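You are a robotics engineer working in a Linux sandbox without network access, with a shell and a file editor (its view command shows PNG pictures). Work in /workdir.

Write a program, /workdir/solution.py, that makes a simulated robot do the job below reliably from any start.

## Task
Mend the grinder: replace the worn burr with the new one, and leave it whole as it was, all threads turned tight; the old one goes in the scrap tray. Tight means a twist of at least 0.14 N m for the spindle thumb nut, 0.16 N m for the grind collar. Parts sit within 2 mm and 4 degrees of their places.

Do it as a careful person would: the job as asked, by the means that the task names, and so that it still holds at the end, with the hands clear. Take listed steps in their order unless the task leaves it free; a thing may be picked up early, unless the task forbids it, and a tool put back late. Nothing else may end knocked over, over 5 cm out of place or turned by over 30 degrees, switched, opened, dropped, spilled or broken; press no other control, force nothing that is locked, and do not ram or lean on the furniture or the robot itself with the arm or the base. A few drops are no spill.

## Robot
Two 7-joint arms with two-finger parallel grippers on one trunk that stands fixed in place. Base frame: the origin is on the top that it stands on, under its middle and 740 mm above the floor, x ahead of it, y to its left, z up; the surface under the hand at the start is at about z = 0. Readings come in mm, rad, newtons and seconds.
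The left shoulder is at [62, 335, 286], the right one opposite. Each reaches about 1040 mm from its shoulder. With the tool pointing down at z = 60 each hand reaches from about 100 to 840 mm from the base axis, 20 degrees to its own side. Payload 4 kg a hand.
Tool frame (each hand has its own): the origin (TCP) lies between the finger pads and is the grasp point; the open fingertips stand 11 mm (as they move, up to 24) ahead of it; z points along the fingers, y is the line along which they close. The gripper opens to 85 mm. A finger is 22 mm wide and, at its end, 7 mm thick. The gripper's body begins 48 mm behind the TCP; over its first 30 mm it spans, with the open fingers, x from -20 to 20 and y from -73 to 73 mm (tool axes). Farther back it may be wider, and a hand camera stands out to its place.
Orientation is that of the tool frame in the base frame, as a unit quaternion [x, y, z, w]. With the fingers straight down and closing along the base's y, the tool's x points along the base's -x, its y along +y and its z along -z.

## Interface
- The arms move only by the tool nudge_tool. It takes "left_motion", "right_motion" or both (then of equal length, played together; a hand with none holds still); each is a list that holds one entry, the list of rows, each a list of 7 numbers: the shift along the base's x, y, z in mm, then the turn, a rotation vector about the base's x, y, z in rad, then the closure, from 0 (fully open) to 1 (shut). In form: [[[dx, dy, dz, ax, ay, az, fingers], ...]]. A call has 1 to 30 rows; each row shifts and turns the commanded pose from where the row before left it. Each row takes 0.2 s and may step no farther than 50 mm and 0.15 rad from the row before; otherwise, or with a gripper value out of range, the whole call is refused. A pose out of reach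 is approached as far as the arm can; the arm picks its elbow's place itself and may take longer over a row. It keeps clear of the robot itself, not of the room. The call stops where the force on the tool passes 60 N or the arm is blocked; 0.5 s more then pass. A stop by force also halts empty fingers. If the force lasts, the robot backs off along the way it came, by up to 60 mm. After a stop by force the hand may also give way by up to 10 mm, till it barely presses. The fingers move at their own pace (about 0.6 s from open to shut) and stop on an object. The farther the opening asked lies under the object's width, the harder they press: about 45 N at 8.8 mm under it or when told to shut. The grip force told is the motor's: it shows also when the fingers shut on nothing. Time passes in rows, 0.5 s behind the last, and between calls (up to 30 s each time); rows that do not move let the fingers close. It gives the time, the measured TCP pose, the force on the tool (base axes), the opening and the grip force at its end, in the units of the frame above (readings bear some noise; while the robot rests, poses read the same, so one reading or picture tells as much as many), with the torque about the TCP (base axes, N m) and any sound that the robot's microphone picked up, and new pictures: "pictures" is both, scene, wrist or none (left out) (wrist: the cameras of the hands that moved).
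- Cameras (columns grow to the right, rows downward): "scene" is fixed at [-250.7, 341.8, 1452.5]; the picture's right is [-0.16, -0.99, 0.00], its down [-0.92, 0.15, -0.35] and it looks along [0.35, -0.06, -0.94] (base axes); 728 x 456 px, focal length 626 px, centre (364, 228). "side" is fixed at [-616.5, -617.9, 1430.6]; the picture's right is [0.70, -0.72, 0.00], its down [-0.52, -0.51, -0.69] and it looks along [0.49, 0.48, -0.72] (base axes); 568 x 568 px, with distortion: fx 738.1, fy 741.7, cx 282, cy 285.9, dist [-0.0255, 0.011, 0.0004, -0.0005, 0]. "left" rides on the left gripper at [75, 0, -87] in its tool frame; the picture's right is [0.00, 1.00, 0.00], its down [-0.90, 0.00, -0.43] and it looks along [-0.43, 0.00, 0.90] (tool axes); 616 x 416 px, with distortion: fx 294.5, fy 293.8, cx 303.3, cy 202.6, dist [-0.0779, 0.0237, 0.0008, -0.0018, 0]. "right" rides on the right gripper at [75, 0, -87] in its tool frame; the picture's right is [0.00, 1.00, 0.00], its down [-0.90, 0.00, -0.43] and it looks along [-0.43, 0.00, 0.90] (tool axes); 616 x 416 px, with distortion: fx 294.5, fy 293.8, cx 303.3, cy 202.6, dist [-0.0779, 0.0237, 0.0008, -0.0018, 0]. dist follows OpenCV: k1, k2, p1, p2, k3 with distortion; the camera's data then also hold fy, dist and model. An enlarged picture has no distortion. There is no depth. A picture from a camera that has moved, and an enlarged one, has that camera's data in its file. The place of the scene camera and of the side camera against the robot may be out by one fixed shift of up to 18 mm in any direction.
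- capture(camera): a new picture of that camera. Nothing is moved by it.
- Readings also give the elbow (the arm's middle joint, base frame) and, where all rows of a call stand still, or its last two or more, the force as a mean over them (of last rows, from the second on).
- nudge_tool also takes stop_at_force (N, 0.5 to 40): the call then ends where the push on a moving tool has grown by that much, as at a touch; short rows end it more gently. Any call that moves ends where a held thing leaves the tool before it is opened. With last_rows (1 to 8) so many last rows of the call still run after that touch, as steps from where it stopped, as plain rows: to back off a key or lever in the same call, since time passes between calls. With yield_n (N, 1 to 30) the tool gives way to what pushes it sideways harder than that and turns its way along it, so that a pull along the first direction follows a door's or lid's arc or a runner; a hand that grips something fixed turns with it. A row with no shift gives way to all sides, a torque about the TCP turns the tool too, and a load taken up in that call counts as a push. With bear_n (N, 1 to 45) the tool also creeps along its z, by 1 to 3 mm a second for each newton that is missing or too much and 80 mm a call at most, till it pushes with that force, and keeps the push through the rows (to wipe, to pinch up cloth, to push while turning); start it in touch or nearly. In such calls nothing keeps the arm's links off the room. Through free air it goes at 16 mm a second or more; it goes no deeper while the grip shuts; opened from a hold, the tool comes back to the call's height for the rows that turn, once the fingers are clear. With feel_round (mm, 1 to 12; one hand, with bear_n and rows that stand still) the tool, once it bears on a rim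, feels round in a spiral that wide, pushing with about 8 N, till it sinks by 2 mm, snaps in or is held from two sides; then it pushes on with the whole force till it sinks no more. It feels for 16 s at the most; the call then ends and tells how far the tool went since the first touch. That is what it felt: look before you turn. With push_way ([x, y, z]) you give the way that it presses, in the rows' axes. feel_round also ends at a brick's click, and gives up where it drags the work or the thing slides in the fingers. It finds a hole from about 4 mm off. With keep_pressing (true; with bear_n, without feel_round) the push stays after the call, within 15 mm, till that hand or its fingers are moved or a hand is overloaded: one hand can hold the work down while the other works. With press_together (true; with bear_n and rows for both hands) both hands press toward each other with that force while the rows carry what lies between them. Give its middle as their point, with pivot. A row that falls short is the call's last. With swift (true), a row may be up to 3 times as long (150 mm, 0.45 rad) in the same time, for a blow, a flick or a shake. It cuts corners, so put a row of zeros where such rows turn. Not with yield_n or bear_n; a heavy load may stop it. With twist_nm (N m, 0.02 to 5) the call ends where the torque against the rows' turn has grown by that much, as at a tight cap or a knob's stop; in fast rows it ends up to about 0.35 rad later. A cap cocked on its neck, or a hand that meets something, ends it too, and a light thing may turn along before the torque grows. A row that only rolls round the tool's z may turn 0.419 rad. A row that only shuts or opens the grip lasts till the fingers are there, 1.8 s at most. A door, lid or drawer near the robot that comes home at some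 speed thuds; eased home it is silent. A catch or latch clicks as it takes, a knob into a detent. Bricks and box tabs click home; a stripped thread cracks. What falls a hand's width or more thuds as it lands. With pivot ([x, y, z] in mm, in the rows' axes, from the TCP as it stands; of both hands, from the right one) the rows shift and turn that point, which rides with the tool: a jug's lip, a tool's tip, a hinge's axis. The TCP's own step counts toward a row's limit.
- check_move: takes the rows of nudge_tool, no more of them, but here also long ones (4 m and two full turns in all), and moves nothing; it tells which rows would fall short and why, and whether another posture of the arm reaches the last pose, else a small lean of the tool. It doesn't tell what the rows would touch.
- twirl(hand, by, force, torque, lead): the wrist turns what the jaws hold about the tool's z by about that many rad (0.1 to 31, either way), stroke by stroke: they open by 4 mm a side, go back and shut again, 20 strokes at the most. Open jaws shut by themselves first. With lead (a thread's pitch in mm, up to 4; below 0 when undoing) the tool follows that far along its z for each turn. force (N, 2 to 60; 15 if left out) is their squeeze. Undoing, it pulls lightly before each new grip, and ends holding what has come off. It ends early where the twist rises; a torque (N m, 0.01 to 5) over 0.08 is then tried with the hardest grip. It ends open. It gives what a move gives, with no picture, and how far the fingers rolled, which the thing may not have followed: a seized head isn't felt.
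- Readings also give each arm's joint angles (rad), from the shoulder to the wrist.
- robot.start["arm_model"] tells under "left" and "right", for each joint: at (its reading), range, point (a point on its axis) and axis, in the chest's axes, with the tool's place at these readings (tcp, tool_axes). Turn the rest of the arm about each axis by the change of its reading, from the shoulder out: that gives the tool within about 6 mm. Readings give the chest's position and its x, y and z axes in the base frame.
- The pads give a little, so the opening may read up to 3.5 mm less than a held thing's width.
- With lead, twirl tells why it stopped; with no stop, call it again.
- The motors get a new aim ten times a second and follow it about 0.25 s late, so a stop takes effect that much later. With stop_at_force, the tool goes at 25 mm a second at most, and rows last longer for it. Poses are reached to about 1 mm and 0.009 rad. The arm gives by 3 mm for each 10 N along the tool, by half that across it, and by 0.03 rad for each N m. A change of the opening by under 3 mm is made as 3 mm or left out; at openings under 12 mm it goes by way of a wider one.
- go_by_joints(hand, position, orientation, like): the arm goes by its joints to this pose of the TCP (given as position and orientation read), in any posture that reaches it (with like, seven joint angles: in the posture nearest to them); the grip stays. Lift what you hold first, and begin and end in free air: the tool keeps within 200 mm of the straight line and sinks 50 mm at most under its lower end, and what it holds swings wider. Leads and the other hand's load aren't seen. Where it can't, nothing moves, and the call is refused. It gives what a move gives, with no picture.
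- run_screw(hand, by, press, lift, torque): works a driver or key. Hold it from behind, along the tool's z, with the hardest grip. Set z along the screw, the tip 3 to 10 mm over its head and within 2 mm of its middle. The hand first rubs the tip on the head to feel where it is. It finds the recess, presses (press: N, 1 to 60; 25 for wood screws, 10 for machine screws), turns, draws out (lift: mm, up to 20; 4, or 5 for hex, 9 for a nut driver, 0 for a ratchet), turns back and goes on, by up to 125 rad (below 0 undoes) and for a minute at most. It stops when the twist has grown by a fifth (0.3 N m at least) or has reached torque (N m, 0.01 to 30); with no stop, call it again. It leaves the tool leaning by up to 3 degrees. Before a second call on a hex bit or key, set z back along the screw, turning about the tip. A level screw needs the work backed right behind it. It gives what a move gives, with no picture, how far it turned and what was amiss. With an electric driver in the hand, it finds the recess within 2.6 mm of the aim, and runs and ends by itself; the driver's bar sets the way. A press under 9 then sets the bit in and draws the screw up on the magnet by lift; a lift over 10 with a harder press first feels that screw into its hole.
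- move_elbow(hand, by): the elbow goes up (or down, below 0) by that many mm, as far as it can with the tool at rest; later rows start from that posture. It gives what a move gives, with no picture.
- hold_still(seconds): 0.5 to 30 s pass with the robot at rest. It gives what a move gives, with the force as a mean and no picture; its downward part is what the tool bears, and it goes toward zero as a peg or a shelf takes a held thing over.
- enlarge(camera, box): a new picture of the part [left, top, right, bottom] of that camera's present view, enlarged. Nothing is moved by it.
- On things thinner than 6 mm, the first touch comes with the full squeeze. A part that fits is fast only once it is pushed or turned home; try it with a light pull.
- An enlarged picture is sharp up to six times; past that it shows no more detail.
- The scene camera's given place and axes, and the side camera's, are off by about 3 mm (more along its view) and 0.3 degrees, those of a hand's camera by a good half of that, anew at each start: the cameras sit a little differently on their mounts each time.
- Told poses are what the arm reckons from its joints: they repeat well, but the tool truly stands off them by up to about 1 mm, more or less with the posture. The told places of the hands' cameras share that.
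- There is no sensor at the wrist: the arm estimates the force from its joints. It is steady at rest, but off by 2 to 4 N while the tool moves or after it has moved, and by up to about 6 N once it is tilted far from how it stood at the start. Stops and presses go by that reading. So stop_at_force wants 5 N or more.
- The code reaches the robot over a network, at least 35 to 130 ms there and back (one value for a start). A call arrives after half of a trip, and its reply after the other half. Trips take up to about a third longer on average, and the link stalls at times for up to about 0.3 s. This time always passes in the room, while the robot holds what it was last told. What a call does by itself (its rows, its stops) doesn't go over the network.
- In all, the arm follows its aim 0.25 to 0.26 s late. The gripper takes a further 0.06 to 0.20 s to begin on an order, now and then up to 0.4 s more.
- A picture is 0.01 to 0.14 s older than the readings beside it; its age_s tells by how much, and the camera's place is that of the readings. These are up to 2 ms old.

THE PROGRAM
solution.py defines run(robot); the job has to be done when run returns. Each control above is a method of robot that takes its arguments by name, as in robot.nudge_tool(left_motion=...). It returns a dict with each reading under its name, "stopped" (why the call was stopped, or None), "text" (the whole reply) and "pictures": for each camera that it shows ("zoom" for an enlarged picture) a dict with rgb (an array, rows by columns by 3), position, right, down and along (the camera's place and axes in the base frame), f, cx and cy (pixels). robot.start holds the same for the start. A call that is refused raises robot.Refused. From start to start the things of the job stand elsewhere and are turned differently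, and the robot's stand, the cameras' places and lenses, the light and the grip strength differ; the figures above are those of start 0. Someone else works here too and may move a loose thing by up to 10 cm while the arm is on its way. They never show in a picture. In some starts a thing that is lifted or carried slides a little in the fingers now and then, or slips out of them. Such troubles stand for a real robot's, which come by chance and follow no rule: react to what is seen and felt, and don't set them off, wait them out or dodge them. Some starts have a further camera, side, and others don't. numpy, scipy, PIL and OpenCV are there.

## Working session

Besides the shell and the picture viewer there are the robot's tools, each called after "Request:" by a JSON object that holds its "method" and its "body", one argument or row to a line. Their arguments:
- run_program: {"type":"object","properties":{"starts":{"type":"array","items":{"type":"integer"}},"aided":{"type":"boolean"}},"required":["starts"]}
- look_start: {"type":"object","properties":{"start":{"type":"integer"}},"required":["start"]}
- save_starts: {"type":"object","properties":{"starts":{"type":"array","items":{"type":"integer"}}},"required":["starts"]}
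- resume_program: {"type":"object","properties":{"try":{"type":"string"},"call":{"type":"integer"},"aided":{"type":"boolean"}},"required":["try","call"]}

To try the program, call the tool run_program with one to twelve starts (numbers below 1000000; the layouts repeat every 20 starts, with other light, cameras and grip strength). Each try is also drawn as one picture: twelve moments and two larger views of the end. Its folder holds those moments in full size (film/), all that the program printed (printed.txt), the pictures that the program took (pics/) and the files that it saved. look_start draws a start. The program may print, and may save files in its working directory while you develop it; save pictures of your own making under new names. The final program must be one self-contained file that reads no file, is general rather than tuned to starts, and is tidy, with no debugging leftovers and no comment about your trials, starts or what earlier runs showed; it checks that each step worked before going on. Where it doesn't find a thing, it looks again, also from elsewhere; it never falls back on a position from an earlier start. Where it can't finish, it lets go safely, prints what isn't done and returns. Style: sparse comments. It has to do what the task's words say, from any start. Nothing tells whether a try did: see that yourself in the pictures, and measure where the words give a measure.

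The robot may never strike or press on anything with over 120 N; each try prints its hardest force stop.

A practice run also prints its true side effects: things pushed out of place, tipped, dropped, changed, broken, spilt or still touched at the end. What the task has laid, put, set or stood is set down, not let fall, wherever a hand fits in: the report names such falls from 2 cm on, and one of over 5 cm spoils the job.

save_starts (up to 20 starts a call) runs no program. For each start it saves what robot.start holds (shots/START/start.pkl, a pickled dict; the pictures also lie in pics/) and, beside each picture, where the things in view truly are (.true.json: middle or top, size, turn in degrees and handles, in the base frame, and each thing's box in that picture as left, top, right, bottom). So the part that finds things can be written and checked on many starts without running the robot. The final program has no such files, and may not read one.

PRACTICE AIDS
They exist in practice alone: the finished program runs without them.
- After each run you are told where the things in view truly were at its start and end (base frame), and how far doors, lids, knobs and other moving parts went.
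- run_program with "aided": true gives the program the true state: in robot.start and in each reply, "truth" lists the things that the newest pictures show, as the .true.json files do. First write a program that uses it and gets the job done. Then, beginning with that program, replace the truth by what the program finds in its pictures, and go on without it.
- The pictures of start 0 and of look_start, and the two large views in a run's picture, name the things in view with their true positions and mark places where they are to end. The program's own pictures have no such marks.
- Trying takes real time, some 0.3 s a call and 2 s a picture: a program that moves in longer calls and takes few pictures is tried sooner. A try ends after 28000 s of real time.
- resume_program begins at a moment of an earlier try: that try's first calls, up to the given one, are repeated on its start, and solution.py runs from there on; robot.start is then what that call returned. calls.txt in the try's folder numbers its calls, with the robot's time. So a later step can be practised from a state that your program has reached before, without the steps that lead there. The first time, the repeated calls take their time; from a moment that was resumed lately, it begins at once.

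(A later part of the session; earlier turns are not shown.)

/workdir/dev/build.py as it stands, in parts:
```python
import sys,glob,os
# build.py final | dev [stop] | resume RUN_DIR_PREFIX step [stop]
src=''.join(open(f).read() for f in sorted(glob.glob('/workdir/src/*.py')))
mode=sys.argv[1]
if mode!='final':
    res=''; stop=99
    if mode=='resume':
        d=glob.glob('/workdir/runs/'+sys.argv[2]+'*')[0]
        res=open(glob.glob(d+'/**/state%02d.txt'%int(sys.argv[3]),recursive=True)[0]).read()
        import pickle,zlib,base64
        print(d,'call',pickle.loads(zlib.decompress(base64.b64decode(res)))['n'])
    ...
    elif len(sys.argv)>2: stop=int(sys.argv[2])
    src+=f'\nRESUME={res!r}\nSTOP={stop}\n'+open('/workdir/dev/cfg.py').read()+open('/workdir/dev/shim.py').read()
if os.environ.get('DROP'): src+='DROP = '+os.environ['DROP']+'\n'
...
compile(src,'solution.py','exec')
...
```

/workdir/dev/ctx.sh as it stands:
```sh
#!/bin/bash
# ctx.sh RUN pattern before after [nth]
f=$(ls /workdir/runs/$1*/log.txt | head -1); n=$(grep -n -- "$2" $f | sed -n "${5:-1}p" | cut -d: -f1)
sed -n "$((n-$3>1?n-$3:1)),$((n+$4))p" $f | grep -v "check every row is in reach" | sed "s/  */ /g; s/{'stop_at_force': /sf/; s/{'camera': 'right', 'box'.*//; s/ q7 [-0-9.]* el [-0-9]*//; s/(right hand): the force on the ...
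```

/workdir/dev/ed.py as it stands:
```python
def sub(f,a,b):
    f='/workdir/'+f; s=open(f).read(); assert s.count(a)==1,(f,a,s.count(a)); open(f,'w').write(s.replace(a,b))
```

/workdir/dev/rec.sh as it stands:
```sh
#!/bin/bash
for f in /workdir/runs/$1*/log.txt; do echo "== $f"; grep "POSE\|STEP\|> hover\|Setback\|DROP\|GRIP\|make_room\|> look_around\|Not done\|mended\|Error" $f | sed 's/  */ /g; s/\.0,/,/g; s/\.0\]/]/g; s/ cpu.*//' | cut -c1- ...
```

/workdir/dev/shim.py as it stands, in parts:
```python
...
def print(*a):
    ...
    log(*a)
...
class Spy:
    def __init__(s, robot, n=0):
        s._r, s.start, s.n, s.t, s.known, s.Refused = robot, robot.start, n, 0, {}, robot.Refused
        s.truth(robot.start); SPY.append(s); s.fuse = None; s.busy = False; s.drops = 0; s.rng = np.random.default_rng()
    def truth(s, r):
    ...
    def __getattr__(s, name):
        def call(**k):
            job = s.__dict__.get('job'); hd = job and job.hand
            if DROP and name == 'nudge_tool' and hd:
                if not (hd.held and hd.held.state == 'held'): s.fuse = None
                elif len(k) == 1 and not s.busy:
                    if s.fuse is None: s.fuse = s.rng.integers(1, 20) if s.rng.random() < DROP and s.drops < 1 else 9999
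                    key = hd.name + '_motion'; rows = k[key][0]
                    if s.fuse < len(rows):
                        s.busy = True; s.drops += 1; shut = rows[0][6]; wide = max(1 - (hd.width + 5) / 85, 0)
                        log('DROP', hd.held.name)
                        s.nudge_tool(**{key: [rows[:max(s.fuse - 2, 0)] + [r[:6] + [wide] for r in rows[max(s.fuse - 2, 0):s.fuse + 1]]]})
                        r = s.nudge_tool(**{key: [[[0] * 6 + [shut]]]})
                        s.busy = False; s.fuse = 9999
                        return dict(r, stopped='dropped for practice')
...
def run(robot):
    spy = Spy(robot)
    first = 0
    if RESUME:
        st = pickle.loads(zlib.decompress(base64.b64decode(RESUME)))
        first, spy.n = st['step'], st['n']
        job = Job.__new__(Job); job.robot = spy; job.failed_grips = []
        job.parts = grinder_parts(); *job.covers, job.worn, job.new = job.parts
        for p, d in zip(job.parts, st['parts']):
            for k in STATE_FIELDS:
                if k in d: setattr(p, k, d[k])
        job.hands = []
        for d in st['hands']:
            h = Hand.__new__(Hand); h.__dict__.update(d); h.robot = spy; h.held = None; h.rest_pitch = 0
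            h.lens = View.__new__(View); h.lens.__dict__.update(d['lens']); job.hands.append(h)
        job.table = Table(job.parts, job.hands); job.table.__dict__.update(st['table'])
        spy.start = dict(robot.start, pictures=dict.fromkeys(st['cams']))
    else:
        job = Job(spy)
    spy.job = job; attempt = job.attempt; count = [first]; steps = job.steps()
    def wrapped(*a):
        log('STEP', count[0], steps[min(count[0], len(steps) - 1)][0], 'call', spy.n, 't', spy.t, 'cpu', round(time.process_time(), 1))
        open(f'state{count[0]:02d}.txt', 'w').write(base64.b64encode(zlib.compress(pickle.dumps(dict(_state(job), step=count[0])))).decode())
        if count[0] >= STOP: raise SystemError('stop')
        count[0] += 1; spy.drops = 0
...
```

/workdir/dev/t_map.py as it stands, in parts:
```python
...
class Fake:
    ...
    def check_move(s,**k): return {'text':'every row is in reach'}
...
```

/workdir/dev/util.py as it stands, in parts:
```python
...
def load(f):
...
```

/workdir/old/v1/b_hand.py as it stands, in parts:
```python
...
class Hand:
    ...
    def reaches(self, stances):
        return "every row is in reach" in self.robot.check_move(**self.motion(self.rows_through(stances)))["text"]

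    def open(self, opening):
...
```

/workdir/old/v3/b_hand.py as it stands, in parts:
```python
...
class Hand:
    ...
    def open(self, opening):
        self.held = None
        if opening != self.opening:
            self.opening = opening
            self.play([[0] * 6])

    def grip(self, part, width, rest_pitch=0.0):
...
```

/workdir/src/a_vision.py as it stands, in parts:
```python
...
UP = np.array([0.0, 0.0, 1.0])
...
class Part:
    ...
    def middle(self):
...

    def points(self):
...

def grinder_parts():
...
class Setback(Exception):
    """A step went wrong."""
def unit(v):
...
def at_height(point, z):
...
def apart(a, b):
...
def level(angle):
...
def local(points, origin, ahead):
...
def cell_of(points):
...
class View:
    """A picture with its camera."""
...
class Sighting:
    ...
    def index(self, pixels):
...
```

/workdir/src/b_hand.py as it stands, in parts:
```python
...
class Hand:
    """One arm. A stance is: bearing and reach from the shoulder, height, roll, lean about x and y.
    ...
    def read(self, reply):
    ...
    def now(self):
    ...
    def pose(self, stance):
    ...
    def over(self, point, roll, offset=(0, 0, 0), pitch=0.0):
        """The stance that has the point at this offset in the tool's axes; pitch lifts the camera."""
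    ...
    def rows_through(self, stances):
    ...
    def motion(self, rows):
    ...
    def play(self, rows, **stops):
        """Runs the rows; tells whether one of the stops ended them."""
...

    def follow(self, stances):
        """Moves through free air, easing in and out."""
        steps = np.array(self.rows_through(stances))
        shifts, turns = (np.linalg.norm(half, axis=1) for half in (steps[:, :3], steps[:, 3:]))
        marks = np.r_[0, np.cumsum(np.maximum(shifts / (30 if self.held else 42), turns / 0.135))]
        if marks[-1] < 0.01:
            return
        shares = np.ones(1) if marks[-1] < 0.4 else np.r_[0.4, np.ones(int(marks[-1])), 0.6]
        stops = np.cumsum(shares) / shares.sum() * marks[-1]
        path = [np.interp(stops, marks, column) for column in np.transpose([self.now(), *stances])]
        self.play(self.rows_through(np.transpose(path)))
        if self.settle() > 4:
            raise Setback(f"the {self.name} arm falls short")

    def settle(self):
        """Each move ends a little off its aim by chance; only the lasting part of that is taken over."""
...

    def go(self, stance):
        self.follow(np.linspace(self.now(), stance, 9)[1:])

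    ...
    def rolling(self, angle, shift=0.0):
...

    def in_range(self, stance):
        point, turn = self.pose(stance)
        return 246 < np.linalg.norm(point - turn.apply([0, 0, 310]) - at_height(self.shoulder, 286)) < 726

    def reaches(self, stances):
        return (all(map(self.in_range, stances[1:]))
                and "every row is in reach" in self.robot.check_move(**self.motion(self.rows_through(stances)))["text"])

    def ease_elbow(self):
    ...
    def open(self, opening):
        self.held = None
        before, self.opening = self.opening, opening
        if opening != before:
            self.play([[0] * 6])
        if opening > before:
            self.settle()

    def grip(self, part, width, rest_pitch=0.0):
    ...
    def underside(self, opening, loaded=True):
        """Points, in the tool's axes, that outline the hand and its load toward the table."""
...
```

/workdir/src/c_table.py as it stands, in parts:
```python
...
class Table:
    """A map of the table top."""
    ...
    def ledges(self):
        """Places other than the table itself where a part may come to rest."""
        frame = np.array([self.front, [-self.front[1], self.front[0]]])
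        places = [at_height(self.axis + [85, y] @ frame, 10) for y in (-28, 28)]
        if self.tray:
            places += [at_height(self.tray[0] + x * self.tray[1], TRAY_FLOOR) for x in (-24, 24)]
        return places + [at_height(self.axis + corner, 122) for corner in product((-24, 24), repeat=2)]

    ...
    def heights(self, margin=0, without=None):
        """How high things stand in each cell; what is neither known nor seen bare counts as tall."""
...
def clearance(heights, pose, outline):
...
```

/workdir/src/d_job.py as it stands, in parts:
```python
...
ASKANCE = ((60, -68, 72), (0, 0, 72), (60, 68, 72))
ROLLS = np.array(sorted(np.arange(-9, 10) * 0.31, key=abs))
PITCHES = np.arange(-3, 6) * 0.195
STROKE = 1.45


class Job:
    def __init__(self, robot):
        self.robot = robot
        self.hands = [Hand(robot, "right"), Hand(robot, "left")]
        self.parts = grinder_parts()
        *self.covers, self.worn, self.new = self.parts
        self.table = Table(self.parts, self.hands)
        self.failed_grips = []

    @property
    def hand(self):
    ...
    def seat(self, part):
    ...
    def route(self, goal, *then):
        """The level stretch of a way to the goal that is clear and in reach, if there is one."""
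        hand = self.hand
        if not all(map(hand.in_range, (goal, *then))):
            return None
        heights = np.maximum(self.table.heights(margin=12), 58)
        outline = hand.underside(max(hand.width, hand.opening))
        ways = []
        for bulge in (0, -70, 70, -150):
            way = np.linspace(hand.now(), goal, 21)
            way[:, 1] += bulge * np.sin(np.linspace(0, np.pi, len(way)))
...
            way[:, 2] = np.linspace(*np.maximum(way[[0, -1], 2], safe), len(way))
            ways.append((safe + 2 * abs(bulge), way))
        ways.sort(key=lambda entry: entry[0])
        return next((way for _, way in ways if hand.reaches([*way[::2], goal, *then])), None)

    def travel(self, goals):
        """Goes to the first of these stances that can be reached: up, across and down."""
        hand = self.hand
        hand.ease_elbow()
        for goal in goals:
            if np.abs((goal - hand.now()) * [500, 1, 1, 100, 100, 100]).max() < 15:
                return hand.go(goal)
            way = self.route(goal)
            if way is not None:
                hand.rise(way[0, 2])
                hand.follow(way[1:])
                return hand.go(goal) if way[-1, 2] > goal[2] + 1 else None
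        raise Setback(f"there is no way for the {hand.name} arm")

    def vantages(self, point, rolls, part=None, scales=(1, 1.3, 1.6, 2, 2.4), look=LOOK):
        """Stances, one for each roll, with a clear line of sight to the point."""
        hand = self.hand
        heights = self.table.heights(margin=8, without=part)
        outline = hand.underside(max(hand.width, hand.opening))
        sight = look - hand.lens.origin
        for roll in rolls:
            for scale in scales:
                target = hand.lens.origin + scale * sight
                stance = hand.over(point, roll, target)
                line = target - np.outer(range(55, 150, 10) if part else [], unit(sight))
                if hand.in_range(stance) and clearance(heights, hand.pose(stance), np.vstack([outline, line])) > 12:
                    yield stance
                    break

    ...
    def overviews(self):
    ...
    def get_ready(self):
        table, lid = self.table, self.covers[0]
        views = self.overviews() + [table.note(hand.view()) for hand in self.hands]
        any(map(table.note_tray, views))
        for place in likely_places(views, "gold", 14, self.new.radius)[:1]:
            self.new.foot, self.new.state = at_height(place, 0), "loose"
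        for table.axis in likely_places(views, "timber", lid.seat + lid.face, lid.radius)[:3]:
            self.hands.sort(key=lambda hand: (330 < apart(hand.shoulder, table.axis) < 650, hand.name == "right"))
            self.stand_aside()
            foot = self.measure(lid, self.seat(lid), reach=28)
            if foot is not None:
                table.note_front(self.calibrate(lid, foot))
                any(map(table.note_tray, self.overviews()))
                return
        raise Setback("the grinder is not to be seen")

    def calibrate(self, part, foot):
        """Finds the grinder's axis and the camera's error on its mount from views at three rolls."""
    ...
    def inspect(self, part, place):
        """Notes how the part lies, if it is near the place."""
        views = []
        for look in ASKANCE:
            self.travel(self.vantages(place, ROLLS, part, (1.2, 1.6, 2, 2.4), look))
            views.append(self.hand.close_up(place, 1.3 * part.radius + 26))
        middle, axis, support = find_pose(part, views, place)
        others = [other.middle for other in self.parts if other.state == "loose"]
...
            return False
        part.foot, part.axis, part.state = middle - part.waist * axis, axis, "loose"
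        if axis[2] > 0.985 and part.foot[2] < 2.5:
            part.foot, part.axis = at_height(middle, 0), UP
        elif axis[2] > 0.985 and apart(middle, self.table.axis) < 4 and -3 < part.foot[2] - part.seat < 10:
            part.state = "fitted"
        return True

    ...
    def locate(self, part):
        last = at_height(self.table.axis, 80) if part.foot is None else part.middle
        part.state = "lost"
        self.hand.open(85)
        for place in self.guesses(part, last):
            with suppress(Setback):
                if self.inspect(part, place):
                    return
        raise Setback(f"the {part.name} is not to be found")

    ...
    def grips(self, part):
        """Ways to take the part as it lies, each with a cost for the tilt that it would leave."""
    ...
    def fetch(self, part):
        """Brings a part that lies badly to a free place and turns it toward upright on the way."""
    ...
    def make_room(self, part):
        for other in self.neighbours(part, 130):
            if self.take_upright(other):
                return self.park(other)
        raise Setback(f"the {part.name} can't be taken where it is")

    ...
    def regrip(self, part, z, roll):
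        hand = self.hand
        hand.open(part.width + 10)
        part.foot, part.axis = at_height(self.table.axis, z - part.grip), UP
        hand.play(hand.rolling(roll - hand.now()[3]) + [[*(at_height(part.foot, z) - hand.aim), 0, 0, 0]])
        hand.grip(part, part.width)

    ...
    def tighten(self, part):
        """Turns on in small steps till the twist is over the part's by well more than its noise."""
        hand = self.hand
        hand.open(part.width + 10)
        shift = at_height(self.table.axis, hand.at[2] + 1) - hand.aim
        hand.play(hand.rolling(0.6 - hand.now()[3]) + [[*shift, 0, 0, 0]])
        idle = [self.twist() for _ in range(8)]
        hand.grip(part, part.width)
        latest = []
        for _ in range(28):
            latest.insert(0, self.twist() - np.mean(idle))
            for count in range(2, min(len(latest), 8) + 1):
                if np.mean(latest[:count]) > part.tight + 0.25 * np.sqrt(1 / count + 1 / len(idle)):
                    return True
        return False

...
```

```bash
cd /workdir; grep -c DROP runs/027*/log.txt; grep -c look_around runs/027*/log.txt | tr '\n' ' '; for s in 40 42 46 47; do echo "== $s"; W=140 dev/rec.sh 027_start$s | grep -v "STEP\|hover\|slipped\|make_room\|taken where" | awk '/POSE/{k=$3 $4 $5 $6; if(++n[$3 int($(NF-6))]>2) next} {print}' | sed 's/ joints.*//' | head -22; done
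```

```text
runs/027_start40/log.txt:4
runs/027_start41/log.txt:3
runs/027_start42/log.txt:2
runs/027_start43/log.txt:3
runs/027_start45/log.txt:3
runs/027_start46/log.txt:3
runs/027_start47/log.txt:1
runs/027_start49/log.txt:5
runs/027_start40/log.txt:0 runs/027_start41/log.txt:0 runs/027_start42/log.txt:0 runs/027_start43/log.txt:0 runs/027_start45/log.txt:0 runs/027_start46/log.txt:0 runs/027_start47/log.txt:0 runs/027_start49/log.txt:0 == 40
== /workdir/runs/027_start40/log.txt
DROP hopper
 POSE 84 hopper at [428. -80. 28.] -> [429.2 -84. 29.5] tilt 90 head -69 sup 0.34 truth ([430, -84, 29], 90, -159.0) err 0.9
 GRIP hopper width 58.0 stance [ 0.58 441.1 39.21 -1.78 0.55 0.21] rest 0.98
DROP collar
 POSE 181 collar at [211. 174. 152.] -> [211.4 174.2 144. ] tilt 0 head -148 sup 0.36 truth ([212, 174, 144], 0, -77.0) err 0.7
DROP ring
 POSE 266 ring at [320. 136. 18.] -> [311.7 134.8 21.4] tilt 154 head -176 sup 0.4 truth ([312, 135, 22], 155, -159.0) err 0.6
 GRIP ring width 46.6 stance [ 1.08 530.38 33.97 -1.02 -0. 0. ] rest -0.58
 POSE 297 ring at [512. -32. 18.] -> [491. -11.1 13.4] tilt 179 head 154 sup 0.39 truth ([491, -11, 14], 180, 149.0) err 0.7
 GRIP ring width 46.6 stance [ 0.63 536.1 25.94 -1.53 0.46 0.36] rest 0.98
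 GRIP ring width 46.6 stance [ 0.6 547.96 35.26 1.22 -0.57 -0.15] rest 0.98
 POSE 509 new burr at [ 68. -88. 14.] -> [ 85.2 -58.3 11.8] tilt 2 head -57 sup 0.3 truth ([86, -58, 11], 0, 42.0) err 1.1
DROP new burr
 POSE 548 new burr at [ 4. -72. 14.] -> [ -8.1 -77.7 11.1] tilt 2 head 24 sup 0.39 truth ([-8, -77, 11], 1, 33.0) err 0.7
Not done: fit the new burr, fit the nut, fit the ring, fit the collar, fit the hopper, fit the lid, check the scrap tray
== 42
== /workdir/runs/027_start42/log.txt
DROP nut
 POSE 252 nut at [ 340. -184. 9.] -> [ 342.5 -182.1 7.8] tilt 1 head -150 sup 0.43 truth ([343, -182, 8], 0, -118.0) err 0.6
DROP nut
 POSE 365 nut at [328. 124. 160.] -> [324.2 121.5 143.1] tilt 152 head -146 sup 0.31 truth ([309, 93, 128], 0, -110.0) err 35.7
Not done: fit the nut, fit the ring, fit the collar, fit the hopper, fit the lid, check the scrap tray
== 46
== /workdir/runs/027_start46/log.txt
DROP worn burr
 POSE 284 worn burr at [-52. -52. 14.] -> [-34.7 -29.1 11.4] tilt 98 head -100 sup -0.0 truth ([383, 22, 18], 117, 117.0) err 420.8
 POSE 294 worn burr at [373. 43. 18.] -> [383.2 22.7 17.8] tilt 116 head -163 sup 0.36 truth ([383, 22, 18], 117, 117.0) err 0.8
 GRIP worn burr width 32.0 stance [ 0.84 475.6 33.18 2.6 0.17 -0.56] rest 0.98
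DROP new burr
 POSE 398 new burr at [236. 44. 14.] -> [237.5 41.7 13.5] tilt 116 head -19 sup 0.36 truth ([237, 42, 14], 117, 100.0) err 0.8
 GRIP new burr width 32.0 stance [ 1.13 414.66 28.84 -1.45 0.19 0.55] rest 0.98
 POSE 430 new burr at [209. 60. 14.] -> [203.8 61.3 10.9] tilt 1 head 128 sup 0.44 truth ([204, 62, 11], 0, 177.0) err 0.8
DROP nut
 POSE 484 nut at [372. 185. 160.] -> [370.9 181.9 142.8] tilt 155 head -118 sup 0.32 truth ([304, 78, 10], 90, 25.0) err 181.4
 POSE 494 nut at [372. 185. 160.] -> [371.2 182.2 142.9] tilt 157 head -120 sup 0.32 truth ([304, 78, 10], 90, 25.0) err 181.8
Not done: fit the nut, fit the ring, fit the collar, fit the hopper, fit the lid, check the scrap tray
== 47
== /workdir/runs/027_start47/log.txt
DROP nut
 POSE 247 nut at [274. 61. 160.] -> [271.2 61.6 142. ] tilt 160 head 166 sup 0.32 truth ([293, -34, 8], 180, 74.0) err 166.0
 POSE 257 nut at [274. 61. 160.] -> [271. 61.3 142.1] tilt 160 head 166 sup 0.32 truth ([293, -34, 8], 180, 74.0) err 165.9
Not done: take off the nut, scrap the worn burr, fit the new burr, fit the nut, fit the ring, fit the collar, fit the hopper, fit the lid, c
```

```bash
cd /workdir; export W=230; dev/ctx.sh 027_start40 "DROP new burr" 3 4; echo; dev/ctx.sh 027_start40 "POSE 548" 0 14; echo; dev/ctx.sh 027_start43 "falls short" 5 1; W=140; for s in 41 43 45 49; do dev/rec.sh 027_start$s | grep -v "STEP\|hover\|slipped\|make_room\|taken where\|sup -\|sup 0.0\|sup 0.1[0-5]" | sed 's/ joints.*//' | head -20; done
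```

```text
 #522 t717.9 r n7 d[ 0. 0. 150.3] a-0.00 o18 -> [86.4, -57.7, 177.2] w 31.6 g 41.3 F [-0.1, 2.4, -3.3] Mz 0.21 
 TRUTH new burr [86.0, -57.0, 162.0] 0 42.0
DROP new burr
 #523 t719.6 r n5 d[24.8 58.4 6.6] a0.58 o37 -> [110.9, 0.4, 183.0] w 36.9 g 0.1 F [-0.6, 2.0, -2.6] Mz -0.06 ['heard: thud']
 TRUTH new burr [-8.0, -77.0, 11.0] 1 33.0
 #524 t720.8 r n1 d[0. 0. 0.] a0.00 o18 -> [110.9, 0.5, 183.1] w 17.7 g 0.0 F [0.1, 2.1, -1.4] Mz 0.05 
Setback: the new burr slipped out of the fingers

 POSE 548 new burr at [ 4. -72. 14.] -> [ -8.1 -77.7 11.1] tilt 2 head 24 sup 0.39 truth ([-8.0, -77.0, 11.0], 1, 33.0) err 0.7
 < inspect (new burr [ 4. -72. 13.5]) = True
 > pick_up (new burr)
 #549 t749.2 r n1 d[0. 0. 0.] a0.00 o50 -> [75.7, -169.0, 180.7] w 49.9 g 0.0 F [0.0, 2.4, -0.7] Mz -0.09 
 < choose_roll (new burr [ -8.24 -77.76 0. ]) = None
 > fetch (new burr)
 > make_room (new burr)
Setback: the new burr can't be taken where it is
 #550 t755.9 r n1 d[0. 0. 0.] a0.00 o64 -> [75.8, -169.0, 180.6] w 63.9 g 0.1 F [0.0, 2.5, -0.8] Mz -0.1 
 #551 t757.1 r n3 d[ 0. 0. 60.] a-0.00 o64 -> [75.6, -168.8, 240.6] w 63.9 g 0.1 F [-0.6, 2.0, -0.1] Mz 0.05 
 > pick_up (new burr)
 #552 t758.1 r n1 d[0. 0. 0.] a0.00 o50 -> [75.6, -169.1, 240.6] w 49.9 g 0.1 F [0.0, 1.9, 0.1] Mz -0.07 
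 < choose_roll (new burr [ -8.24 -77.76 0. ]) = None
 > locate (new burr)
 #553 t759.5 r n1 d[0. 0. 0.] a0.00 o85 -> [75.6, -169.1, 240.6] w 84.9 g 0.0 F [0.0, 2.0, 0.0] Mz -0.07 

 TRUTH ring [267.0, 247.0, 187.0] 0 -94.0
 #503 t744.2 r n19 d[ 0. 0. -56.] a0.00 o33 sf6} -> [267.1, 248.1, 155.1] w 45.1 g 46.9 F [0.0, 3.0, 3.7] Mz 0.13 
 TRUTH ring [267.0, 247.0, 137.0] 0 -94.0
 #504 t746.3 r n1 d[0. 0. 0.] a0.00 o65 -> [267.1, 248.0, 155.1] w 64.8 g 0.2 F [0.3, 4.0, -0.5] Mz 0.12 
 #505 t747.3 r n2 d[ 0. -0. 34.9] a0.00 o65 -> [267.2, 247.0, 185.7] w 64.8 g 0.1 F [-1.6, 1.4, -1.1] Mz -0.06 
Setback: the right arm falls short
 #506 t748.3 r n1 d[0. 0. 0.] a0.00 o79 -> [267.3, 247.2, 186.2] w 78.8 g 0.1 F [-0.9, 2.1, -0.8] Mz -0.04 
== /workdir/runs/027_start41/log.txt
DROP hopper
 POSE 75 hopper at [233. 204. 185.] -> [248.7 199.2 187.4] tilt 12 head -13 sup 0.38 truth ([250, 199, 188], 11, -84.0) err 1.4
 GRIP hopper width 58.0 stance [ 1.24 563.65 201.97 -1.46 -0. 0. ] rest 0.2
DROP ring
 POSE 194 ring at [233. 204. 158.] -> [232.9 203. 134.5] tilt 2 head -61 sup 0.26 truth ([234, 203, 137], 0, -85.0) err 2.7
DROP collar
 POSE 547 collar at [332. 12. 24.] -> [339.7 16.9 29. ] tilt 89 head 56 sup 0.32 truth ([341, 16, 30], 90, 145.0) err 1.8
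 GRIP collar width 59.0 stance [ 0.9 449.79 39.59 0.07 -0.32 0.22] rest 0.98
 POSE 717 lid at [377. 48. 22.] -> [348.5 68.6 13.6] tilt 1 head 42 sup 0.47 truth ([349, 68, 14], 0, -75.0) err 0.9
The grinder is mended.
== /workdir/runs/027_start43/log.txt
DROP ring
 POSE 153 ring at [267. 247. 158.] -> [267.6 247. 136. ] tilt 2 head -176 sup 0.28 truth ([267, 247, 137], 0, -94.0) err 1.1
Setback: the fingers missed the new burr
 POSE 352 new burr at [ 12. 200. 14.] -> [ 13.6 201.9 12.2] tilt 0 head 154 sup 0.32 truth ([13, 202, 11], 0, 67.0) err 1.3
 GRIP new burr width 32.0 stance [ 1.67 537.61 26.88 -1.56 0.02 -0.19] rest 0.2
Setback: the right arm falls short
DROP collar
 POSE 589 collar at [512. 84. 24.] -> [512.9 81.5 17.4] tilt 0 head -11 sup 0.36 truth ([513, 82, 18], 0, 162.0) err 0.8
DROP lid
 POSE 716 lid at [312. 156. 22.] -> [312.7 150.8 12.6] tilt 1 head 135 sup 0.38 truth ([313, 151, 14], 0, -111.0) err 1.4
The grinder is mended.
== /workdir/runs/027_start45/log.txt
DROP hopper
 POSE 87 hopper at [396. 84. 28.] -> [393.5 80.9 29.1] tilt 90 head 168 sup 0.41 truth ([393, 81, 29], 90, -102.0) err 0.5
 GRIP hopper width 58.0 stance [ 0.9 530.72 39.83 2.04 0.08 0.38] rest 0.4
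 POSE 121 hopper at [540. -56. 28.] -> [543.5 -51. 29.1] tilt 90 head -58 sup 0.28 truth ([544, -51, 29], 90, 31.0) err 0.5
 GRIP hopper width 58.0 stance [ 0.52 557.71 38.85 -1.53 0.5 0.31] rest 0.98
DROP collar
 POSE 233 collar at [300. 16. 24.] -> [300.2 13.5 18.4] tilt 0 head 118 sup 0.37 truth ([300, 13, 18], 0, -167.0) err 0.7
DROP ring
 POSE 284 ring at [341. 191. 158.] -> [340.3 191.2 126.5] tilt 161 head -146 sup 0.18 truth ([319, 38, 50], 53, -83.0) err 172.5
 POSE 334 ring at [365. 167. 140.] -> [342.3 191.7 122.7] tilt 175 head -102 sup 0.17 truth ([319, 38, 50], 53, -83.0) err 171.6
 POSE 343 ring at [317. 215. 140.] -> [341.1 191. 123.2] tilt 167 head -120 sup 0.17 truth ([319, 38, 50], 53, -83.0) err 171.0
 POSE 352 ring at [365. 215. 140.] -> [343.1 192. 125.3] tilt 159 head -102 sup 0.17 truth ([319, 38, 50], 53, -83.0) err 173.1
Setback: the ring is not to be found
 POSE 452 ring at [341. 191. 158.] -> [340.5 191.3 126. ] tilt 164 head -150 sup 0.18 truth ([319, 38, 50], 53, -83.0) err 172.4
 POSE 511 ring at [365. 167. 140.] -> [342.2 190.9 122.3] tilt 173 head 168 sup 0.16 truth ([319, 38, 50], 53, -83.0) err 170.8
 POSE 520 ring at [317. 215. 140.] -> [340.5 190.8 120.9] tilt 168 head -118 sup 0.17 truth ([319, 38, 50], 53, -83.0) err 169.8
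 POSE 529 ring at [365. 215. 140.] -> [341.5 191.9 122.3] tilt 160 head -133 sup 0.17 truth ([319, 38, 50], 53, -83.0) err 171.5
Setback: the ring is not to be found
== /workdir/runs/027_start49/log.txt
DROP ring
 POSE 166 ring at [580. 144. 18.] -> [590.3 148.6 12.6] tilt 179 head 85 sup 0.4 truth ([590, 149, 14], 180, -142.0) err 1.5
 GRIP ring width 46.6 stance [ 0.73 713.35 25.13 -1.85 0.53 0.26] rest 0.98
 POSE 215 ring at [532. -84. 18.] -> [535.4 -85. 22.5] tilt 86 head -60 sup 0.25 truth ([535, -84, 24], 90, 29.0) err 1.9
 GRIP ring width 46.6 stance [ 0.47 535.58 34.15 -1.51 0.5 0.3 ] rest 0.92
 POSE 249 ring at [588. -92. 18.] -> [588.5 -92.7 12.5] tilt 2 head 57 sup 0.35 truth ([589, -92, 14], 0, 136.0) err 1.7
DROP new burr
 POSE 424 new burr at [348. 181. 148.] -> [347.3 180.9 137.3] tilt 0 head -176 sup 0.4 truth ([347, 181, 137], 0, -130.0) err 0.4
DROP ring
 POSE 573 ring at [568. 28. 18.] -> [557. 31.3 12.9] tilt 180 head -146 sup 0.43 truth ([557, 32, 14], 180, -42.0) err 1.3
 GRIP ring width 46.6 stance [ 0.64 610.48 27.04 2.47 -0.01 -0.39] rest 0.98
 POSE 605 ring at [404. 16. 18.] -> [411.8 14.7 23.4] tilt 88 head 134 sup 0.31 truth ([412, 15, 24], 90, -135.0) err 0.7
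 GRIP ring width 46.6 stance [ 0.8 494.51 36.31 1.55 -0.28 -0.27] rest 0.98
Setback: the ring does not go on
DROP collar
 POSE 722 collar at [468. -72. 24.] -> [467. -71.7 17.8] tilt 1 head 45 sup 0.38 truth ([467, -71, 18], 0, 161.0) err 0.7
DROP hopper
 POSE 823 hopper at [212. 28. 28.] -> [213.9 25.3 28.1] tilt 0 head 76 sup 0.44 truth ([214, 26, 28], 0, -79.0) err 0.7
Setback: the hopper does not go on
```

```bash
cd /workdir && cat > dev/off.py <<'E'
# offline job from a saved state: job=restore('027_start40',7)
import sys,glob,pickle,zlib,base64,time
exec(''.join(open(f).read() for f in sorted(glob.glob('/workdir/src/*.py'))))
np.set_printoptions(suppress=True,precision=2,linewidth=200)
def restore(run,step):
    st=pickle.loads(zlib.decompress(base64.b64decode(open(glob.glob('/workdir/runs/%s*/state%02d.txt'%(run,step))[0]).read())))
    job=Job.__new__(Job); job.failed_grips=[]; job.parts=grinder_parts(); *job.covers,job.worn,job.new=job.parts
    for p,d in zip(job.parts,st['parts']):
        for k in ('foot','state','axis'): setattr(p,k,d[k])
    job.hands=[]
    for d in st['hands']:
        h=Hand.__new__(Hand); h.__dict__.update(d); h.held=None; h.lens=View.__new__(View); h.lens.__dict__.update(d['lens']); job.hands.append(h)
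        h.reaches=lambda s,h=h: all(map(h.in_range,s[1:]))
    job.table=Table(job.parts,job.hands); job.table.__dict__.update(st['table'])
    for p in job.parts:
        if p.state=='fitted': p.foot=job.seat(p)
    return job
def hmap(h,sc=2):
    im=cv2.applyColorMap(np.uint8(np.sqrt(np.clip(h/300,0,1))*255),cv2.COLORMAP_JET)
    return im
def show(ims,sc=2,name='v/f.png'):
    cv2.imwrite(name,cv2.resize(np.hstack([im[50:300,90:360][::-1,::-1] for im in ims]),None,fx=sc,fy=sc,interpolation=cv2.INTER_NEAREST))
E
cat > /tmp/t.py <<'E'
exec(open('dev/off.py').read())
job=restore('027_start40',7); p=job.new; p.foot=np.array([-8,-77.,0]); p.state='loose'; hand=job.hand
h=job.table.heights(0,without=p); im=hmap(h); im[cell_of(p.foot)]=255
best=[]
for (cost,roll,pitch,width,rest) in job.grips(p):
    outline=np.vstack([hand.underside(width),hand.underside(width+9)])
    s=hand.over(p.middle,roll,(0,0,outline[:,2].max()),pitch); pt,turn=hand.pose(s); P=pt+turn.apply(outline); c=P[:,2]-h[cell_of(P)]
    best.append((round(c.min()),hand.in_range(s),round(roll,2),round(pitch,2),P[c.argmin()].round().tolist(),outline[c.argmin()].round().tolist()))
for b in sorted(best,reverse=True)[:8]: print(b)
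show([im])
E
python3 /tmp/t.py; ls runs/027_start40/film | head -20
```

```text
(4, np.False_, np.float64(2.79), np.float64(-0.2), [7.0, -89.0, 4.0], [11.0, -16.0, 24.0])
(4, np.False_, np.float64(2.48), np.float64(-0.2), [3.0, -93.0, 4.0], [11.0, -16.0, 24.0])
(4, np.False_, np.float64(2.17), np.float64(-0.2), [-3.0, -96.0, 4.0], [11.0, -16.0, 24.0])
(4, np.False_, np.float64(-2.79), np.float64(-0.2), [11.0, -76.0, 4.0], [11.0, -16.0, 24.0])
(2, np.True_, np.float64(1.86), np.float64(-0.39), [-8.0, -96.0, 2.0], [11.0, -16.0, 24.0])
(2, np.False_, np.float64(2.79), np.float64(-0.39), [-25.0, -86.0, 2.0], [11.0, 16.0, 24.0])
(2, np.False_, np.float64(2.48), np.float64(-0.39), [-28.0, -80.0, 2.0], [11.0, 18.0, 24.0])
(2, np.False_, np.float64(2.17), np.float64(-0.39), [-2.0, -95.0, 2.0], [11.0, -16.0, 24.0])
00_0s.png
01_34s.png
02_68s.png
03_115s.png
04_167s.png
05_235s.png
06_291s.png
07_403s.png
08_556s.png
09_688s.png
10_805s.png
11_919s.png
```

View /workdir/v/f.png

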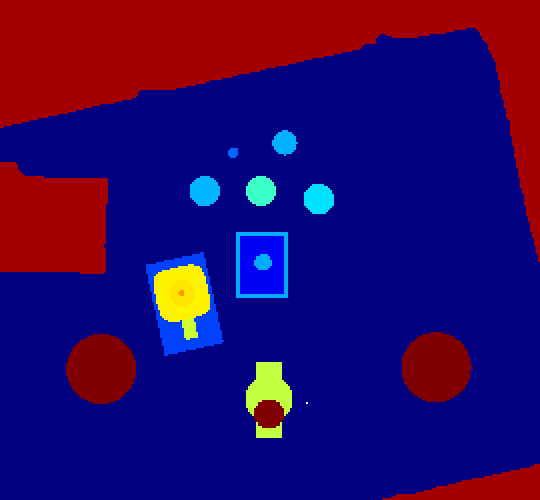

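```bash
cd /workdir && cat > /tmp/t.py <<'E'
exec(open('dev/off.py').read())
job=restore('027_start40',7); p=job.new; p.foot=np.array([-8.2,-77.8,0]); p.state='loose'; hand=job.hand
hand.opening=hand.width=50; hand.aim,hand.aim_turn=hand.pose(hand.over(np.array([75,-169,180.]),1.2)); hand.joints[6]=1.2
h=job.table.heights(0,without=p); H=np.maximum(job.table.heights(margin=12),58)
for (cost,roll,pitch,width,rest) in job.grips(p):
    outline=np.vstack([hand.underside(width),hand.underside(width+9)])
    s=hand.over(p.middle,roll,(0,0,outline[:,2].max()),pitch)
    if clearance(h,hand.pose(s),outline)>0.8 and hand.in_range(s):
        a=s+np.eye(6)[2]*37
        print(round(roll,2),round(pitch,2),s,job.route(a,s) is not None,[round(w[2]-clearance(H,hand.pose(w),hand.underside(50))) for w in np.linspace(hand.now(),a,11)],[int(hand.in_range(w)) for w in np.linspace(hand.now(),a,11)])
E
python3 /tmp/t.py; W=250 dev/ctx.sh 027_start40 "POSE 548" 12 0 | cut -c1-150; grep "#547\|#549" runs/027_start40/log.txt | cut -c1-200
```

```text
1.86 -0.39 [  1.88 263.77  28.     1.83   0.21  -0.33] False [79, 81, 82, 83, 83, 84, 84, 84, 112, 851, 119] [1, 1, 1, 0, 0, 0, 0, 0, 1, 1, 1]
 #537 t733.6 enlarge 
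 #539 t734.8 r n1 d[-0. 0. 12.8] a-0.00 o85 -> [96.0, -109.9, 130.0] w 84.9 g 0.0 F [-0.2, 0.6, -2.0] Mz -0.05 
 #540 t737.6 r n11 d[-28. 77.3 113.9] a-1.24 o85 -> [67.3, -32.3, 244.4] w 84.9 g 0.0 F [0.6, 2.0, -1.0] Mz -0.07 
 #541 t737.6 enlarge 
 #542 check right hand would fall short: row 1, 2, 3, 4, 5, 6, 7, 8, 9, 10, 11, 12 (row 1: joint 6 at its end (1 is at the shoulder); short by 69.0 mm
 #543 check right hand would fall short: row 1, 2, 3, 4, 5, 6, 7, 8, 9, 10, 11, 12 (row 1: joint 6 at its end (1 is at the shoulder); short by 70.0 mm
 #544 check right hand would fall short: row 1, 2, 3, 4, 5, 6, 7, 8, 9, 10, 11, 12 (row 1: joint 6 at its end (1 is at the shoulder); short by 69.0 mm
 #545 check right hand would fall short: row 1, 2, 3, 4, 5, 6, 7, 8, 9, 10, 11, 12 (row 1: joint 6 at its end (1 is at the shoulder); short by 69.0 mm
 #547 t744.0 r n22 d[ 7.6 -136.3 -63.4] a2.79 o85 -> [75.7, -168.8, 180.8] w 84.9 g 0.1 F [0.0, 2.5, -0.8] Mz -0.1 
 #548 t744.0 enlarge 
 POSE 548 new burr at [ 4. -72. 14.] -> [ -8.1 -77.7 11.1] tilt 2 head 24 sup 0.39 truth ([-8.0, -77.0, 11.0], 1, 33.0) err 0.7
    #547 t744.0 r n22 d[   7.6 -136.3  -63.4] a2.79 o85  -> [75.7, -168.8, 180.8] w 84.9 g 0.1 F [0.0, 2.5, -0.8] Mz -0.1 q7 1.916 el 7 
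    #549 t749.2 r n1 d[0. 0. 0.] a0.00 o50  -> [75.7, -169.0, 180.7] w 49.9 g 0.0 F [0.0, 2.4, -0.7] Mz -0.09 q7 1.913 el 7 
```

```bash
cd /workdir && export W=200; for r in $(grep -l "slipped" runs/01[0-9]*/log.txt runs/021*/log.txt runs/026_start50/log.txt | cut -d/ -f2); do echo "== $r"; dev/ctx.sh $r "slipped" 9 0 | grep "#\|TRUTH\|slipped" | tail -5 | sed 's/ g [-0-9.]* F.*Mz [-0-9.]*//' | cut -c1-150; done
```

```text
== 021_start51
 TRUTH worn burr [550.0, -103.0, 182.0] 0 175.0
 TRUTH worn burr [550.0, -103.0, 181.0] 0 175.0
 #243 t357.2 r n12 d[-299.4 12. 85.8] a0.47 o18 -> [382.3, -68.9, 242.6] w 18.4 ['heard: thud', 'stopped in row 7 (right hand): the held thing left th
 TRUTH worn burr [387.0, -16.0, 16.0] 90 -165.0
Setback: the worn burr slipped out of the fingers
== 021_start52
 #130 t188.6 r n2 d[0. 0. 7.6] a0.00 o33 sf40} -> [144.2, 83.8, 160.8] w 46.7 
 TRUTH ring [144.0, 83.0, 144.0] 0 15.0
 #131 t189.9 r n3 d[ 0. -0. 44.] a-0.00 o33 -> [144.5, 84.4, 206.4] w 32.7 ['stopped in row 3 (right hand): the held thing left the tool; the commande
 TRUTH ring [143.0, 84.0, 137.0] 0 15.0
Setback: the ring slipped out of the fingers
== 021_start53
 TRUTH hopper [414.0, -49.0, 28.0] 0 -130.0
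 #555 t809.7 enlarge 
 #557 t812.0 r n7 d[ 0. 0. 175.] a0.00 o44 -> [413.0, -48.8, 199.7] w 44.0 ['heard: thud', 'stopped in row 6 (right hand): the held thing left the too
 TRUTH hopper [318.0, -19.0, 29.0] 91 -107.0
Setback: the hopper slipped out of the fingers
== 026_start50
 TRUTH ring [252.0, 205.0, 190.0] 0 -76.0
 TRUTH ring [252.0, 205.0, 191.0] 0 -76.0
 #138 t176.8 r n7 d[ -29.8 -172.7 -0. ] a-0.40 o33 -> [221.7, 32.2, 209.3] w 33.1 ['heard: thud', 'stopped in row 7 (right hand): the held thing left 
 TRUTH ring [361.0, 128.0, 35.0] 126 -15.0
Setback: the ring slipped out of the fingersgrep: runs/01[0-9]*/log.txt: No such file or directory
```

```bash
cd /workdir && python3 - <<'E'
exec(open('dev/ed.py').read())
sub('src/b_hand.py','''        before, self.opening = self.opening, opening
        if opening != before:
            self.play([[0] * 6])
        if opening > before:
            self.settle()
''','''        if opening != self.opening:
            self.opening = opening
            self.play([[0] * 6])
''')
s=open('src/b_hand.py').read()
a=s.index('    def follow(self'); b=s.index('    def go(self')
s=s[:a]+'''    def glide(self, stances):
        """Rows along the stances that ease in and out."""
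        steps = np.array(self.rows_through(stances))
        shifts, turns = (np.linalg.norm(half, axis=1) for half in (steps[:, :3], steps[:, 3:]))
        marks = np.r_[0, np.cumsum(np.maximum(shifts / (30 if self.held else 42), turns / 0.135))]
        shares = np.ones(1) if marks[-1] < 0.4 else np.r_[0.4, np.ones(int(marks[-1])), 0.6]
        stops = np.cumsum(shares) / shares.sum() * marks[-1]
        path = [np.interp(stops, marks, column) for column in np.transpose([self.now(), *stances])]
        return self.rows_through(np.transpose(path)) if marks[-1] > 0.01 else []

    def follow(self, stances):
        """Moves through free air. A move ends a little off its aim by chance; a wide miss is made good."""
        for way in (stances, stances[-1:]):
            self.play(self.glide(way))
            miss = np.linalg.norm(self.at - self.aim)
            share = 0.15 if miss < 3 else 1
            self.aim = self.aim + share * (self.at - self.aim)
            self.aim_turn = Rotation.from_rotvec(share * (self.turn * self.aim_turn.inv()).as_rotvec()) * self.aim_turn
            if miss < 3:
                return
        raise Setback(f"the {self.name} arm falls short")

'''+s[b:]
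open('src/b_hand.py','w').write(s)
sub('src/b_hand.py','''    def in_range(self''','''    def roll_to(self, point, roll):
        self.play(self.rolling(roll - self.now()[3]) + [[*(point - self.aim), 0, 0, 0]])
        self.go(self.over(point, roll))

    def in_range(self''')
sub('src/d_job.py','''        hand.play(hand.rolling(roll - hand.now()[3]) + [[*(at_height(part.foot, z) - hand.aim), 0, 0, 0]])
''','''        hand.roll_to(at_height(part.foot, z), roll)
''')
sub('src/d_job.py','''        shift = at_height(self.table.axis, hand.at[2] + 1) - hand.aim
        hand.play(hand.rolling(0.6 - hand.now()[3]) + [[*shift, 0, 0, 0]])
''','''        hand.roll_to(at_height(self.table.axis, hand.at[2] + 1), 0.6)
''')
sub('src/d_job.py','''        self.failed_grips = []

''','''        self.failed_grips, self.dead_ends = [], []

''')
sub('dev/shim.py','job.failed_grips = []','job.failed_grips = []; job.dead_ends = []')
sub('dev/shim.py','''        spy.start = dict(''','''        for p in job.parts:
            if p.state == 'fitted' and p.foot is None and first: p.foot = job.seat(p)
        spy.start = dict(''')
sub('dev/shim.py','s.rng.integers(1, 20)','s.rng.integers(2, 11)')
sub('src/d_job.py','''                any(map(table.note_tray, self.overviews()))
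                return
''','''                any(map(table.note_tray, self.overviews()))
                for part in (*self.covers, self.worn):
                    part.foot = self.seat(part)
                return
''')
sub('src/d_job.py','''        others = [other.middle for other in self.parts if other.state == "loose"]
        if support < 0.9 / np.sqrt(part.radius) or any(np.linalg.norm(middle - other) < 12 for other in others):
            return False
''','''        taken = [other.middle for other in self.parts if other.state != "lost" and other.radius >= part.radius]
        if support < part.radius ** -0.5 or any(np.linalg.norm(middle - point) < 19 for point in taken + self.dead_ends):
            return False
''')
sub('src/d_job.py','''        raise Setback(f"the {part.name} is not to be found")''','''        self.dead_ends.clear()
        raise Setback(f"the {part.name} is not to be found")''')
sub('src/d_job.py','''        raise Setback(f"the {part.name} can't be taken where it is")''','''        self.dead_ends.append(part.middle)
        raise Setback(f"the {part.name} can't be taken where it is")''')
sub('src/c_table.py','''        if self.tray:
            places += [at''','''        places += [at_height(part.middle, part.height - 8) for part in self.parts if part.state == "loose" and part.radius > 20]
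        if self.tray:
            places += [at''')
s=open('src/d_job.py').read()
a=s.index('        ways = []\n'); b=s.index('    def travel(self')
s=s[:a]+'''        for bulges in (BULGES, DETOURS):
            ways = []
            for bulge in bulges:
                way = np.linspace(hand.now(), goal, 21) + np.outer(np.sin(np.linspace(0, np.pi, 21)), bulge / LEVERS)
                safe = max(s[2] + 22 - clearance(heights, hand.pose(s), outline) for s in way)
                way[:, 2] = np.linspace(*np.maximum(way[[0, -1], 2], safe), len(way))
                if all(map(hand.in_range, way[2::2])):
                    ways.append((safe + 2 * np.linalg.norm(bulge), way))
            ways.sort(key=lambda entry: entry[0])
            for _, way in ways[:3]:
                if hand.reaches([*way[::2], goal, *then]):
                    return way
        return None

'''+s[b:]
s=s.replace('''STROKE = 1.45
''','''STROKE = 1.45
LEVERS = np.array([500, 1, 1, 100, 300, 300])  # mm for each unit of a stance
BULGES = np.outer([0, -70, 70, -150], np.eye(6)[1])
DETOURS = np.random.default_rng(0).normal(0, [150, 70, 0, 60, 60, 60], (24, 6))
''').replace('(goal - hand.now()) * [500, 1, 1, 100, 100, 100]','(goal - hand.now()) * LEVERS')
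open('src/d_job.py','w').write(s)
sub('src/b_hand.py','''        return (all(map(self.in_range, stances[1:]))
                and "every row is in reach" in self.robot.check_move(**self.motion(self.rows_through(stances)))["text"])
''','''        return "every row is in reach" in self.robot.check_move(**self.motion(self.rows_through(stances)))["text"]
''')
sub('dev/off.py','job.failed_grips=[];','job.failed_grips=[]; job.dead_ends=[];')
E
cat > dev/t_mc.py <<'E'
exec(open('dev/off.py').read())
seed=int(sys.argv[1]); rng=np.random.default_rng(seed); T=time.time(); out=[]
runs=[d[14:] for d in glob.glob('/workdir/runs/026*')]+['021_start%d'%s for s in (40,41,42,43,45,46,47,49,52)]
class Done(Exception): pass
def trial(run,step,foot,axis):
    job=restore(run,step); p=job.steps()[step][2][0]; hand=job.hand
    p.foot,p.axis,p.state=foot,axis,'loose'; hand.opening=hand.width=85
    def goto(s): hand.aim,hand.aim_turn=hand.pose(s); hand.joints[6]=s[3]*(1 if hand.name=='right' else -1)
    goto(hand.over(job.seat(p)+120*UP,0))
    def travel(goals):
        for g in goals:
            if job.route(g) is not None: return goto(g)
        raise Setback('no way')
    job.travel=travel
    def op(o): raise Done
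    hand.open=op; job.make_room=lambda p:None
    try:
        for look in ASKANCE: travel(job.vantages(p.middle,ROLLS,p,(1.2,1.6,2,2.4),look))
    except Setback: return 'look',job,p
    try: job.fetch(p)
    except Done: return 'ok',job,p
    except Setback: pass
    for o in job.parts:
        if o is not p and o.state=='loose' and o is not job.worn: o.state='held'
    try: job.fetch(p)
    except Done: return 'room',job,p
    except Setback: pass
    return 'grip',job,p
if __name__=='__main__' and seed>=0:
  while time.time()-T<float(sys.argv[2]):
    run=runs[rng.integers(len(runs))]; step=rng.integers(1,13); job=restore(run,step); p=job.steps()[step][2][0]
    a=p.foot[:2]; b=job.table.axis if step>6 else restore(run,step+1).parts[step-1].foot[:2]
    at=a+unit(b-a)*(rng.uniform(30,130) if step<7 else max(0,rng.uniform(-80,60)))+rng.normal(0,55,2)
    tilt=rng.choice([0,2.04 if 'burr' in p.name else np.pi/2,np.pi],p=[.4,.45,.15])
    p.axis=np.r_[np.sin(tilt)*level(rng.uniform(0,7)),np.cos(tilt)]; p.foot=at_height(at,0)
    h=job.table.heights(0,without=p); h[(h==100)]=11; floor=h[cell_of(p.middle)]
    if floor not in (0,4,11,122): continue
    p.foot[2]=(floor-1 if floor>5 else floor)-p.points()[:,2].min()
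    if (h[cell_of(p.points())]>floor).any(): continue
    r,job,p=trial(run,step,p.foot,p.axis); out.append((r,run,step,p.foot,p.axis))
    if r in('grip','look'): print(r,run,step,p.name,p.middle.round(),'tilt',round(tilt,1),'local',local(p.middle,job.table.axis,job.table.front).round(),'reach',apart(p.middle,job.hand.shoulder).round(),'tray',np.abs(local(p.middle,*job.table.tray)).round(),flush=True)
  print({k:sum(o[0]==k for o in out) for k in ('ok','room','grip','look')}); pickle.dump(out,open('/tmp/mc%d.pkl'%seed,'wb'))
E
python3 /tmp/t.py | cut -c1-80; export OMP_NUM_THREADS=1 OPENBLAS_NUM_THREADS=1; (python3 dev/t_mc.py 1 400 > /tmp/mc1.txt 2>&1 & python3 dev/t_mc.py 2 400 > /tmp/mc2.txt 2>&1; wait); tail -qn1 /tmp/mc?.txt; cat /tmp/mc?.txt | grep -v "^{" | sed 's/  */ /g' | head -40
```

```text
1.86 -0.39 [  1.88 263.77  28.     1.83   0.21  -0.33] True [79, 81, 82, 83, 83,
KeyError: 'axis'
KeyError: 'axis'
Traceback (most recent call last):
 File "/workdir/dev/t_mc.py", line 31, in <module>
 run=runs[rng.integers(len(runs))]; step=rng.integers(1,13); job=restore(run,step); p=job.steps()[step][2][0]
 ~~~~~~~^^^^^^^^^^
 File "<string>", line 9, in restore
KeyError: 'axis'
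Traceback (most recent call last):
 File "/workdir/dev/t_mc.py", line 31, in <module>
 run=runs[rng.integers(len(runs))]; step=rng.integers(1,13); job=restore(run,step); p=job.steps()[step][2][0]
 ~~~~~~~^^^^^^^^^^
 File "<string>", line 9, in restore
KeyError: 'axis'
```

```bash
cd /workdir && sed -i "s/for k in ('foot','state','axis'): setattr(p,k,d\[k\])/for k in ('foot','state','axis'): setattr(p,k,d.get(k,UP))/" dev/off.py && python3 - <<'E'
exec(open('dev/off.py').read())
j=restore('021_start40',8); print([(p.state,p.foot) for p in j.parts], j.table.__dict__.keys())
E
export OMP_NUM_THREADS=1 OPENBLAS_NUM_THREADS=1; (python3 dev/t_mc.py 1 400 > /tmp/mc1.txt 2>&1 & python3 dev/t_mc.py 2 400 > /tmp/mc2.txt 2>&1; wait); tail -qn1 /tmp/mc?.txt; cat /tmp/mc?.txt | grep -v "^{" | sed 's/  */ /g' | head -40
```

```text
[('loose', array([416.1, 128.6,   0. ])), ('loose', array([419.9,  16.3,   0. ])), ('loose', array([399.5, -99.4,   0. ])), ('loose', array([511.7, -39.7,   0. ])), ('loose', array([492.1,  72. ,   0. ])), ('loose', array([272. ,  12.6,   4. ])), ('fitted', array([210.88, 172.94, 126.  ]))] dict_keys(['parts', 'hands', 'seen_bare', 'axis', 'front', 'tray'])
{'ok': 89, 'room': 1, 'grip': 0, 'look': 0}
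{'ok': 90, 'room': 0, 'grip': 1, 'look': 2}
look 021_start43 2 hopper [260. 395. 29.] tilt 1.6 local [ -2. -149.] reach 755.0 tray [435. 32.]
look 021_start46 12 lid [635. 154. 29.] tilt 1.6 local [-264. 26.] reach 752.0 tray [143. 230.]
grip 021_start40 7 new burr [-42. -55. 16.] tilt 2.0 local [297. 168.] reach 299.0 tray [313. 53.]
```

```bash
cd /workdir && python3 - <<'E'
exec(open('dev/ed.py').read())
sub('src/d_job.py','''        """Stances, one for each roll, with a clear line of sight to the point."""''','''        """Stances with a clear line of sight to the point; upright ones first."""''')
sub('src/d_job.py','''        for roll in rolls:
            for scale in scales:''','''        for pitch, roll in product((0, 0.45), rolls):
            for scale in scales:''')
sub('src/d_job.py','stance = hand.over(point, roll, target)','stance = hand.over(point, roll, target, pitch)')
E
cat > /tmp/t2.py <<'E'
import sys; sys.argv=['',-1]
exec(open('dev/t_mc.py').read().replace('default_rng(seed)','default_rng()'))
for s in (1,2):
    for o in pickle.load(open('/tmp/mc%d.pkl'%s,'rb')):
        if o[0]!='ok': t=time.time(); print(o[:3],trial(*o[1:])[0],round(time.time()-t))
E
python3 /tmp/t2.py; DROP=0.4 python3 dev/build.py dev
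```

```text
('room', '026_start48', np.int64(6)) room 2
('look', '021_start43', np.int64(2)) grip 3
('look', '021_start46', np.int64(12)) ok 2
('grip', '021_start40', np.int64(7)) grip 2
```

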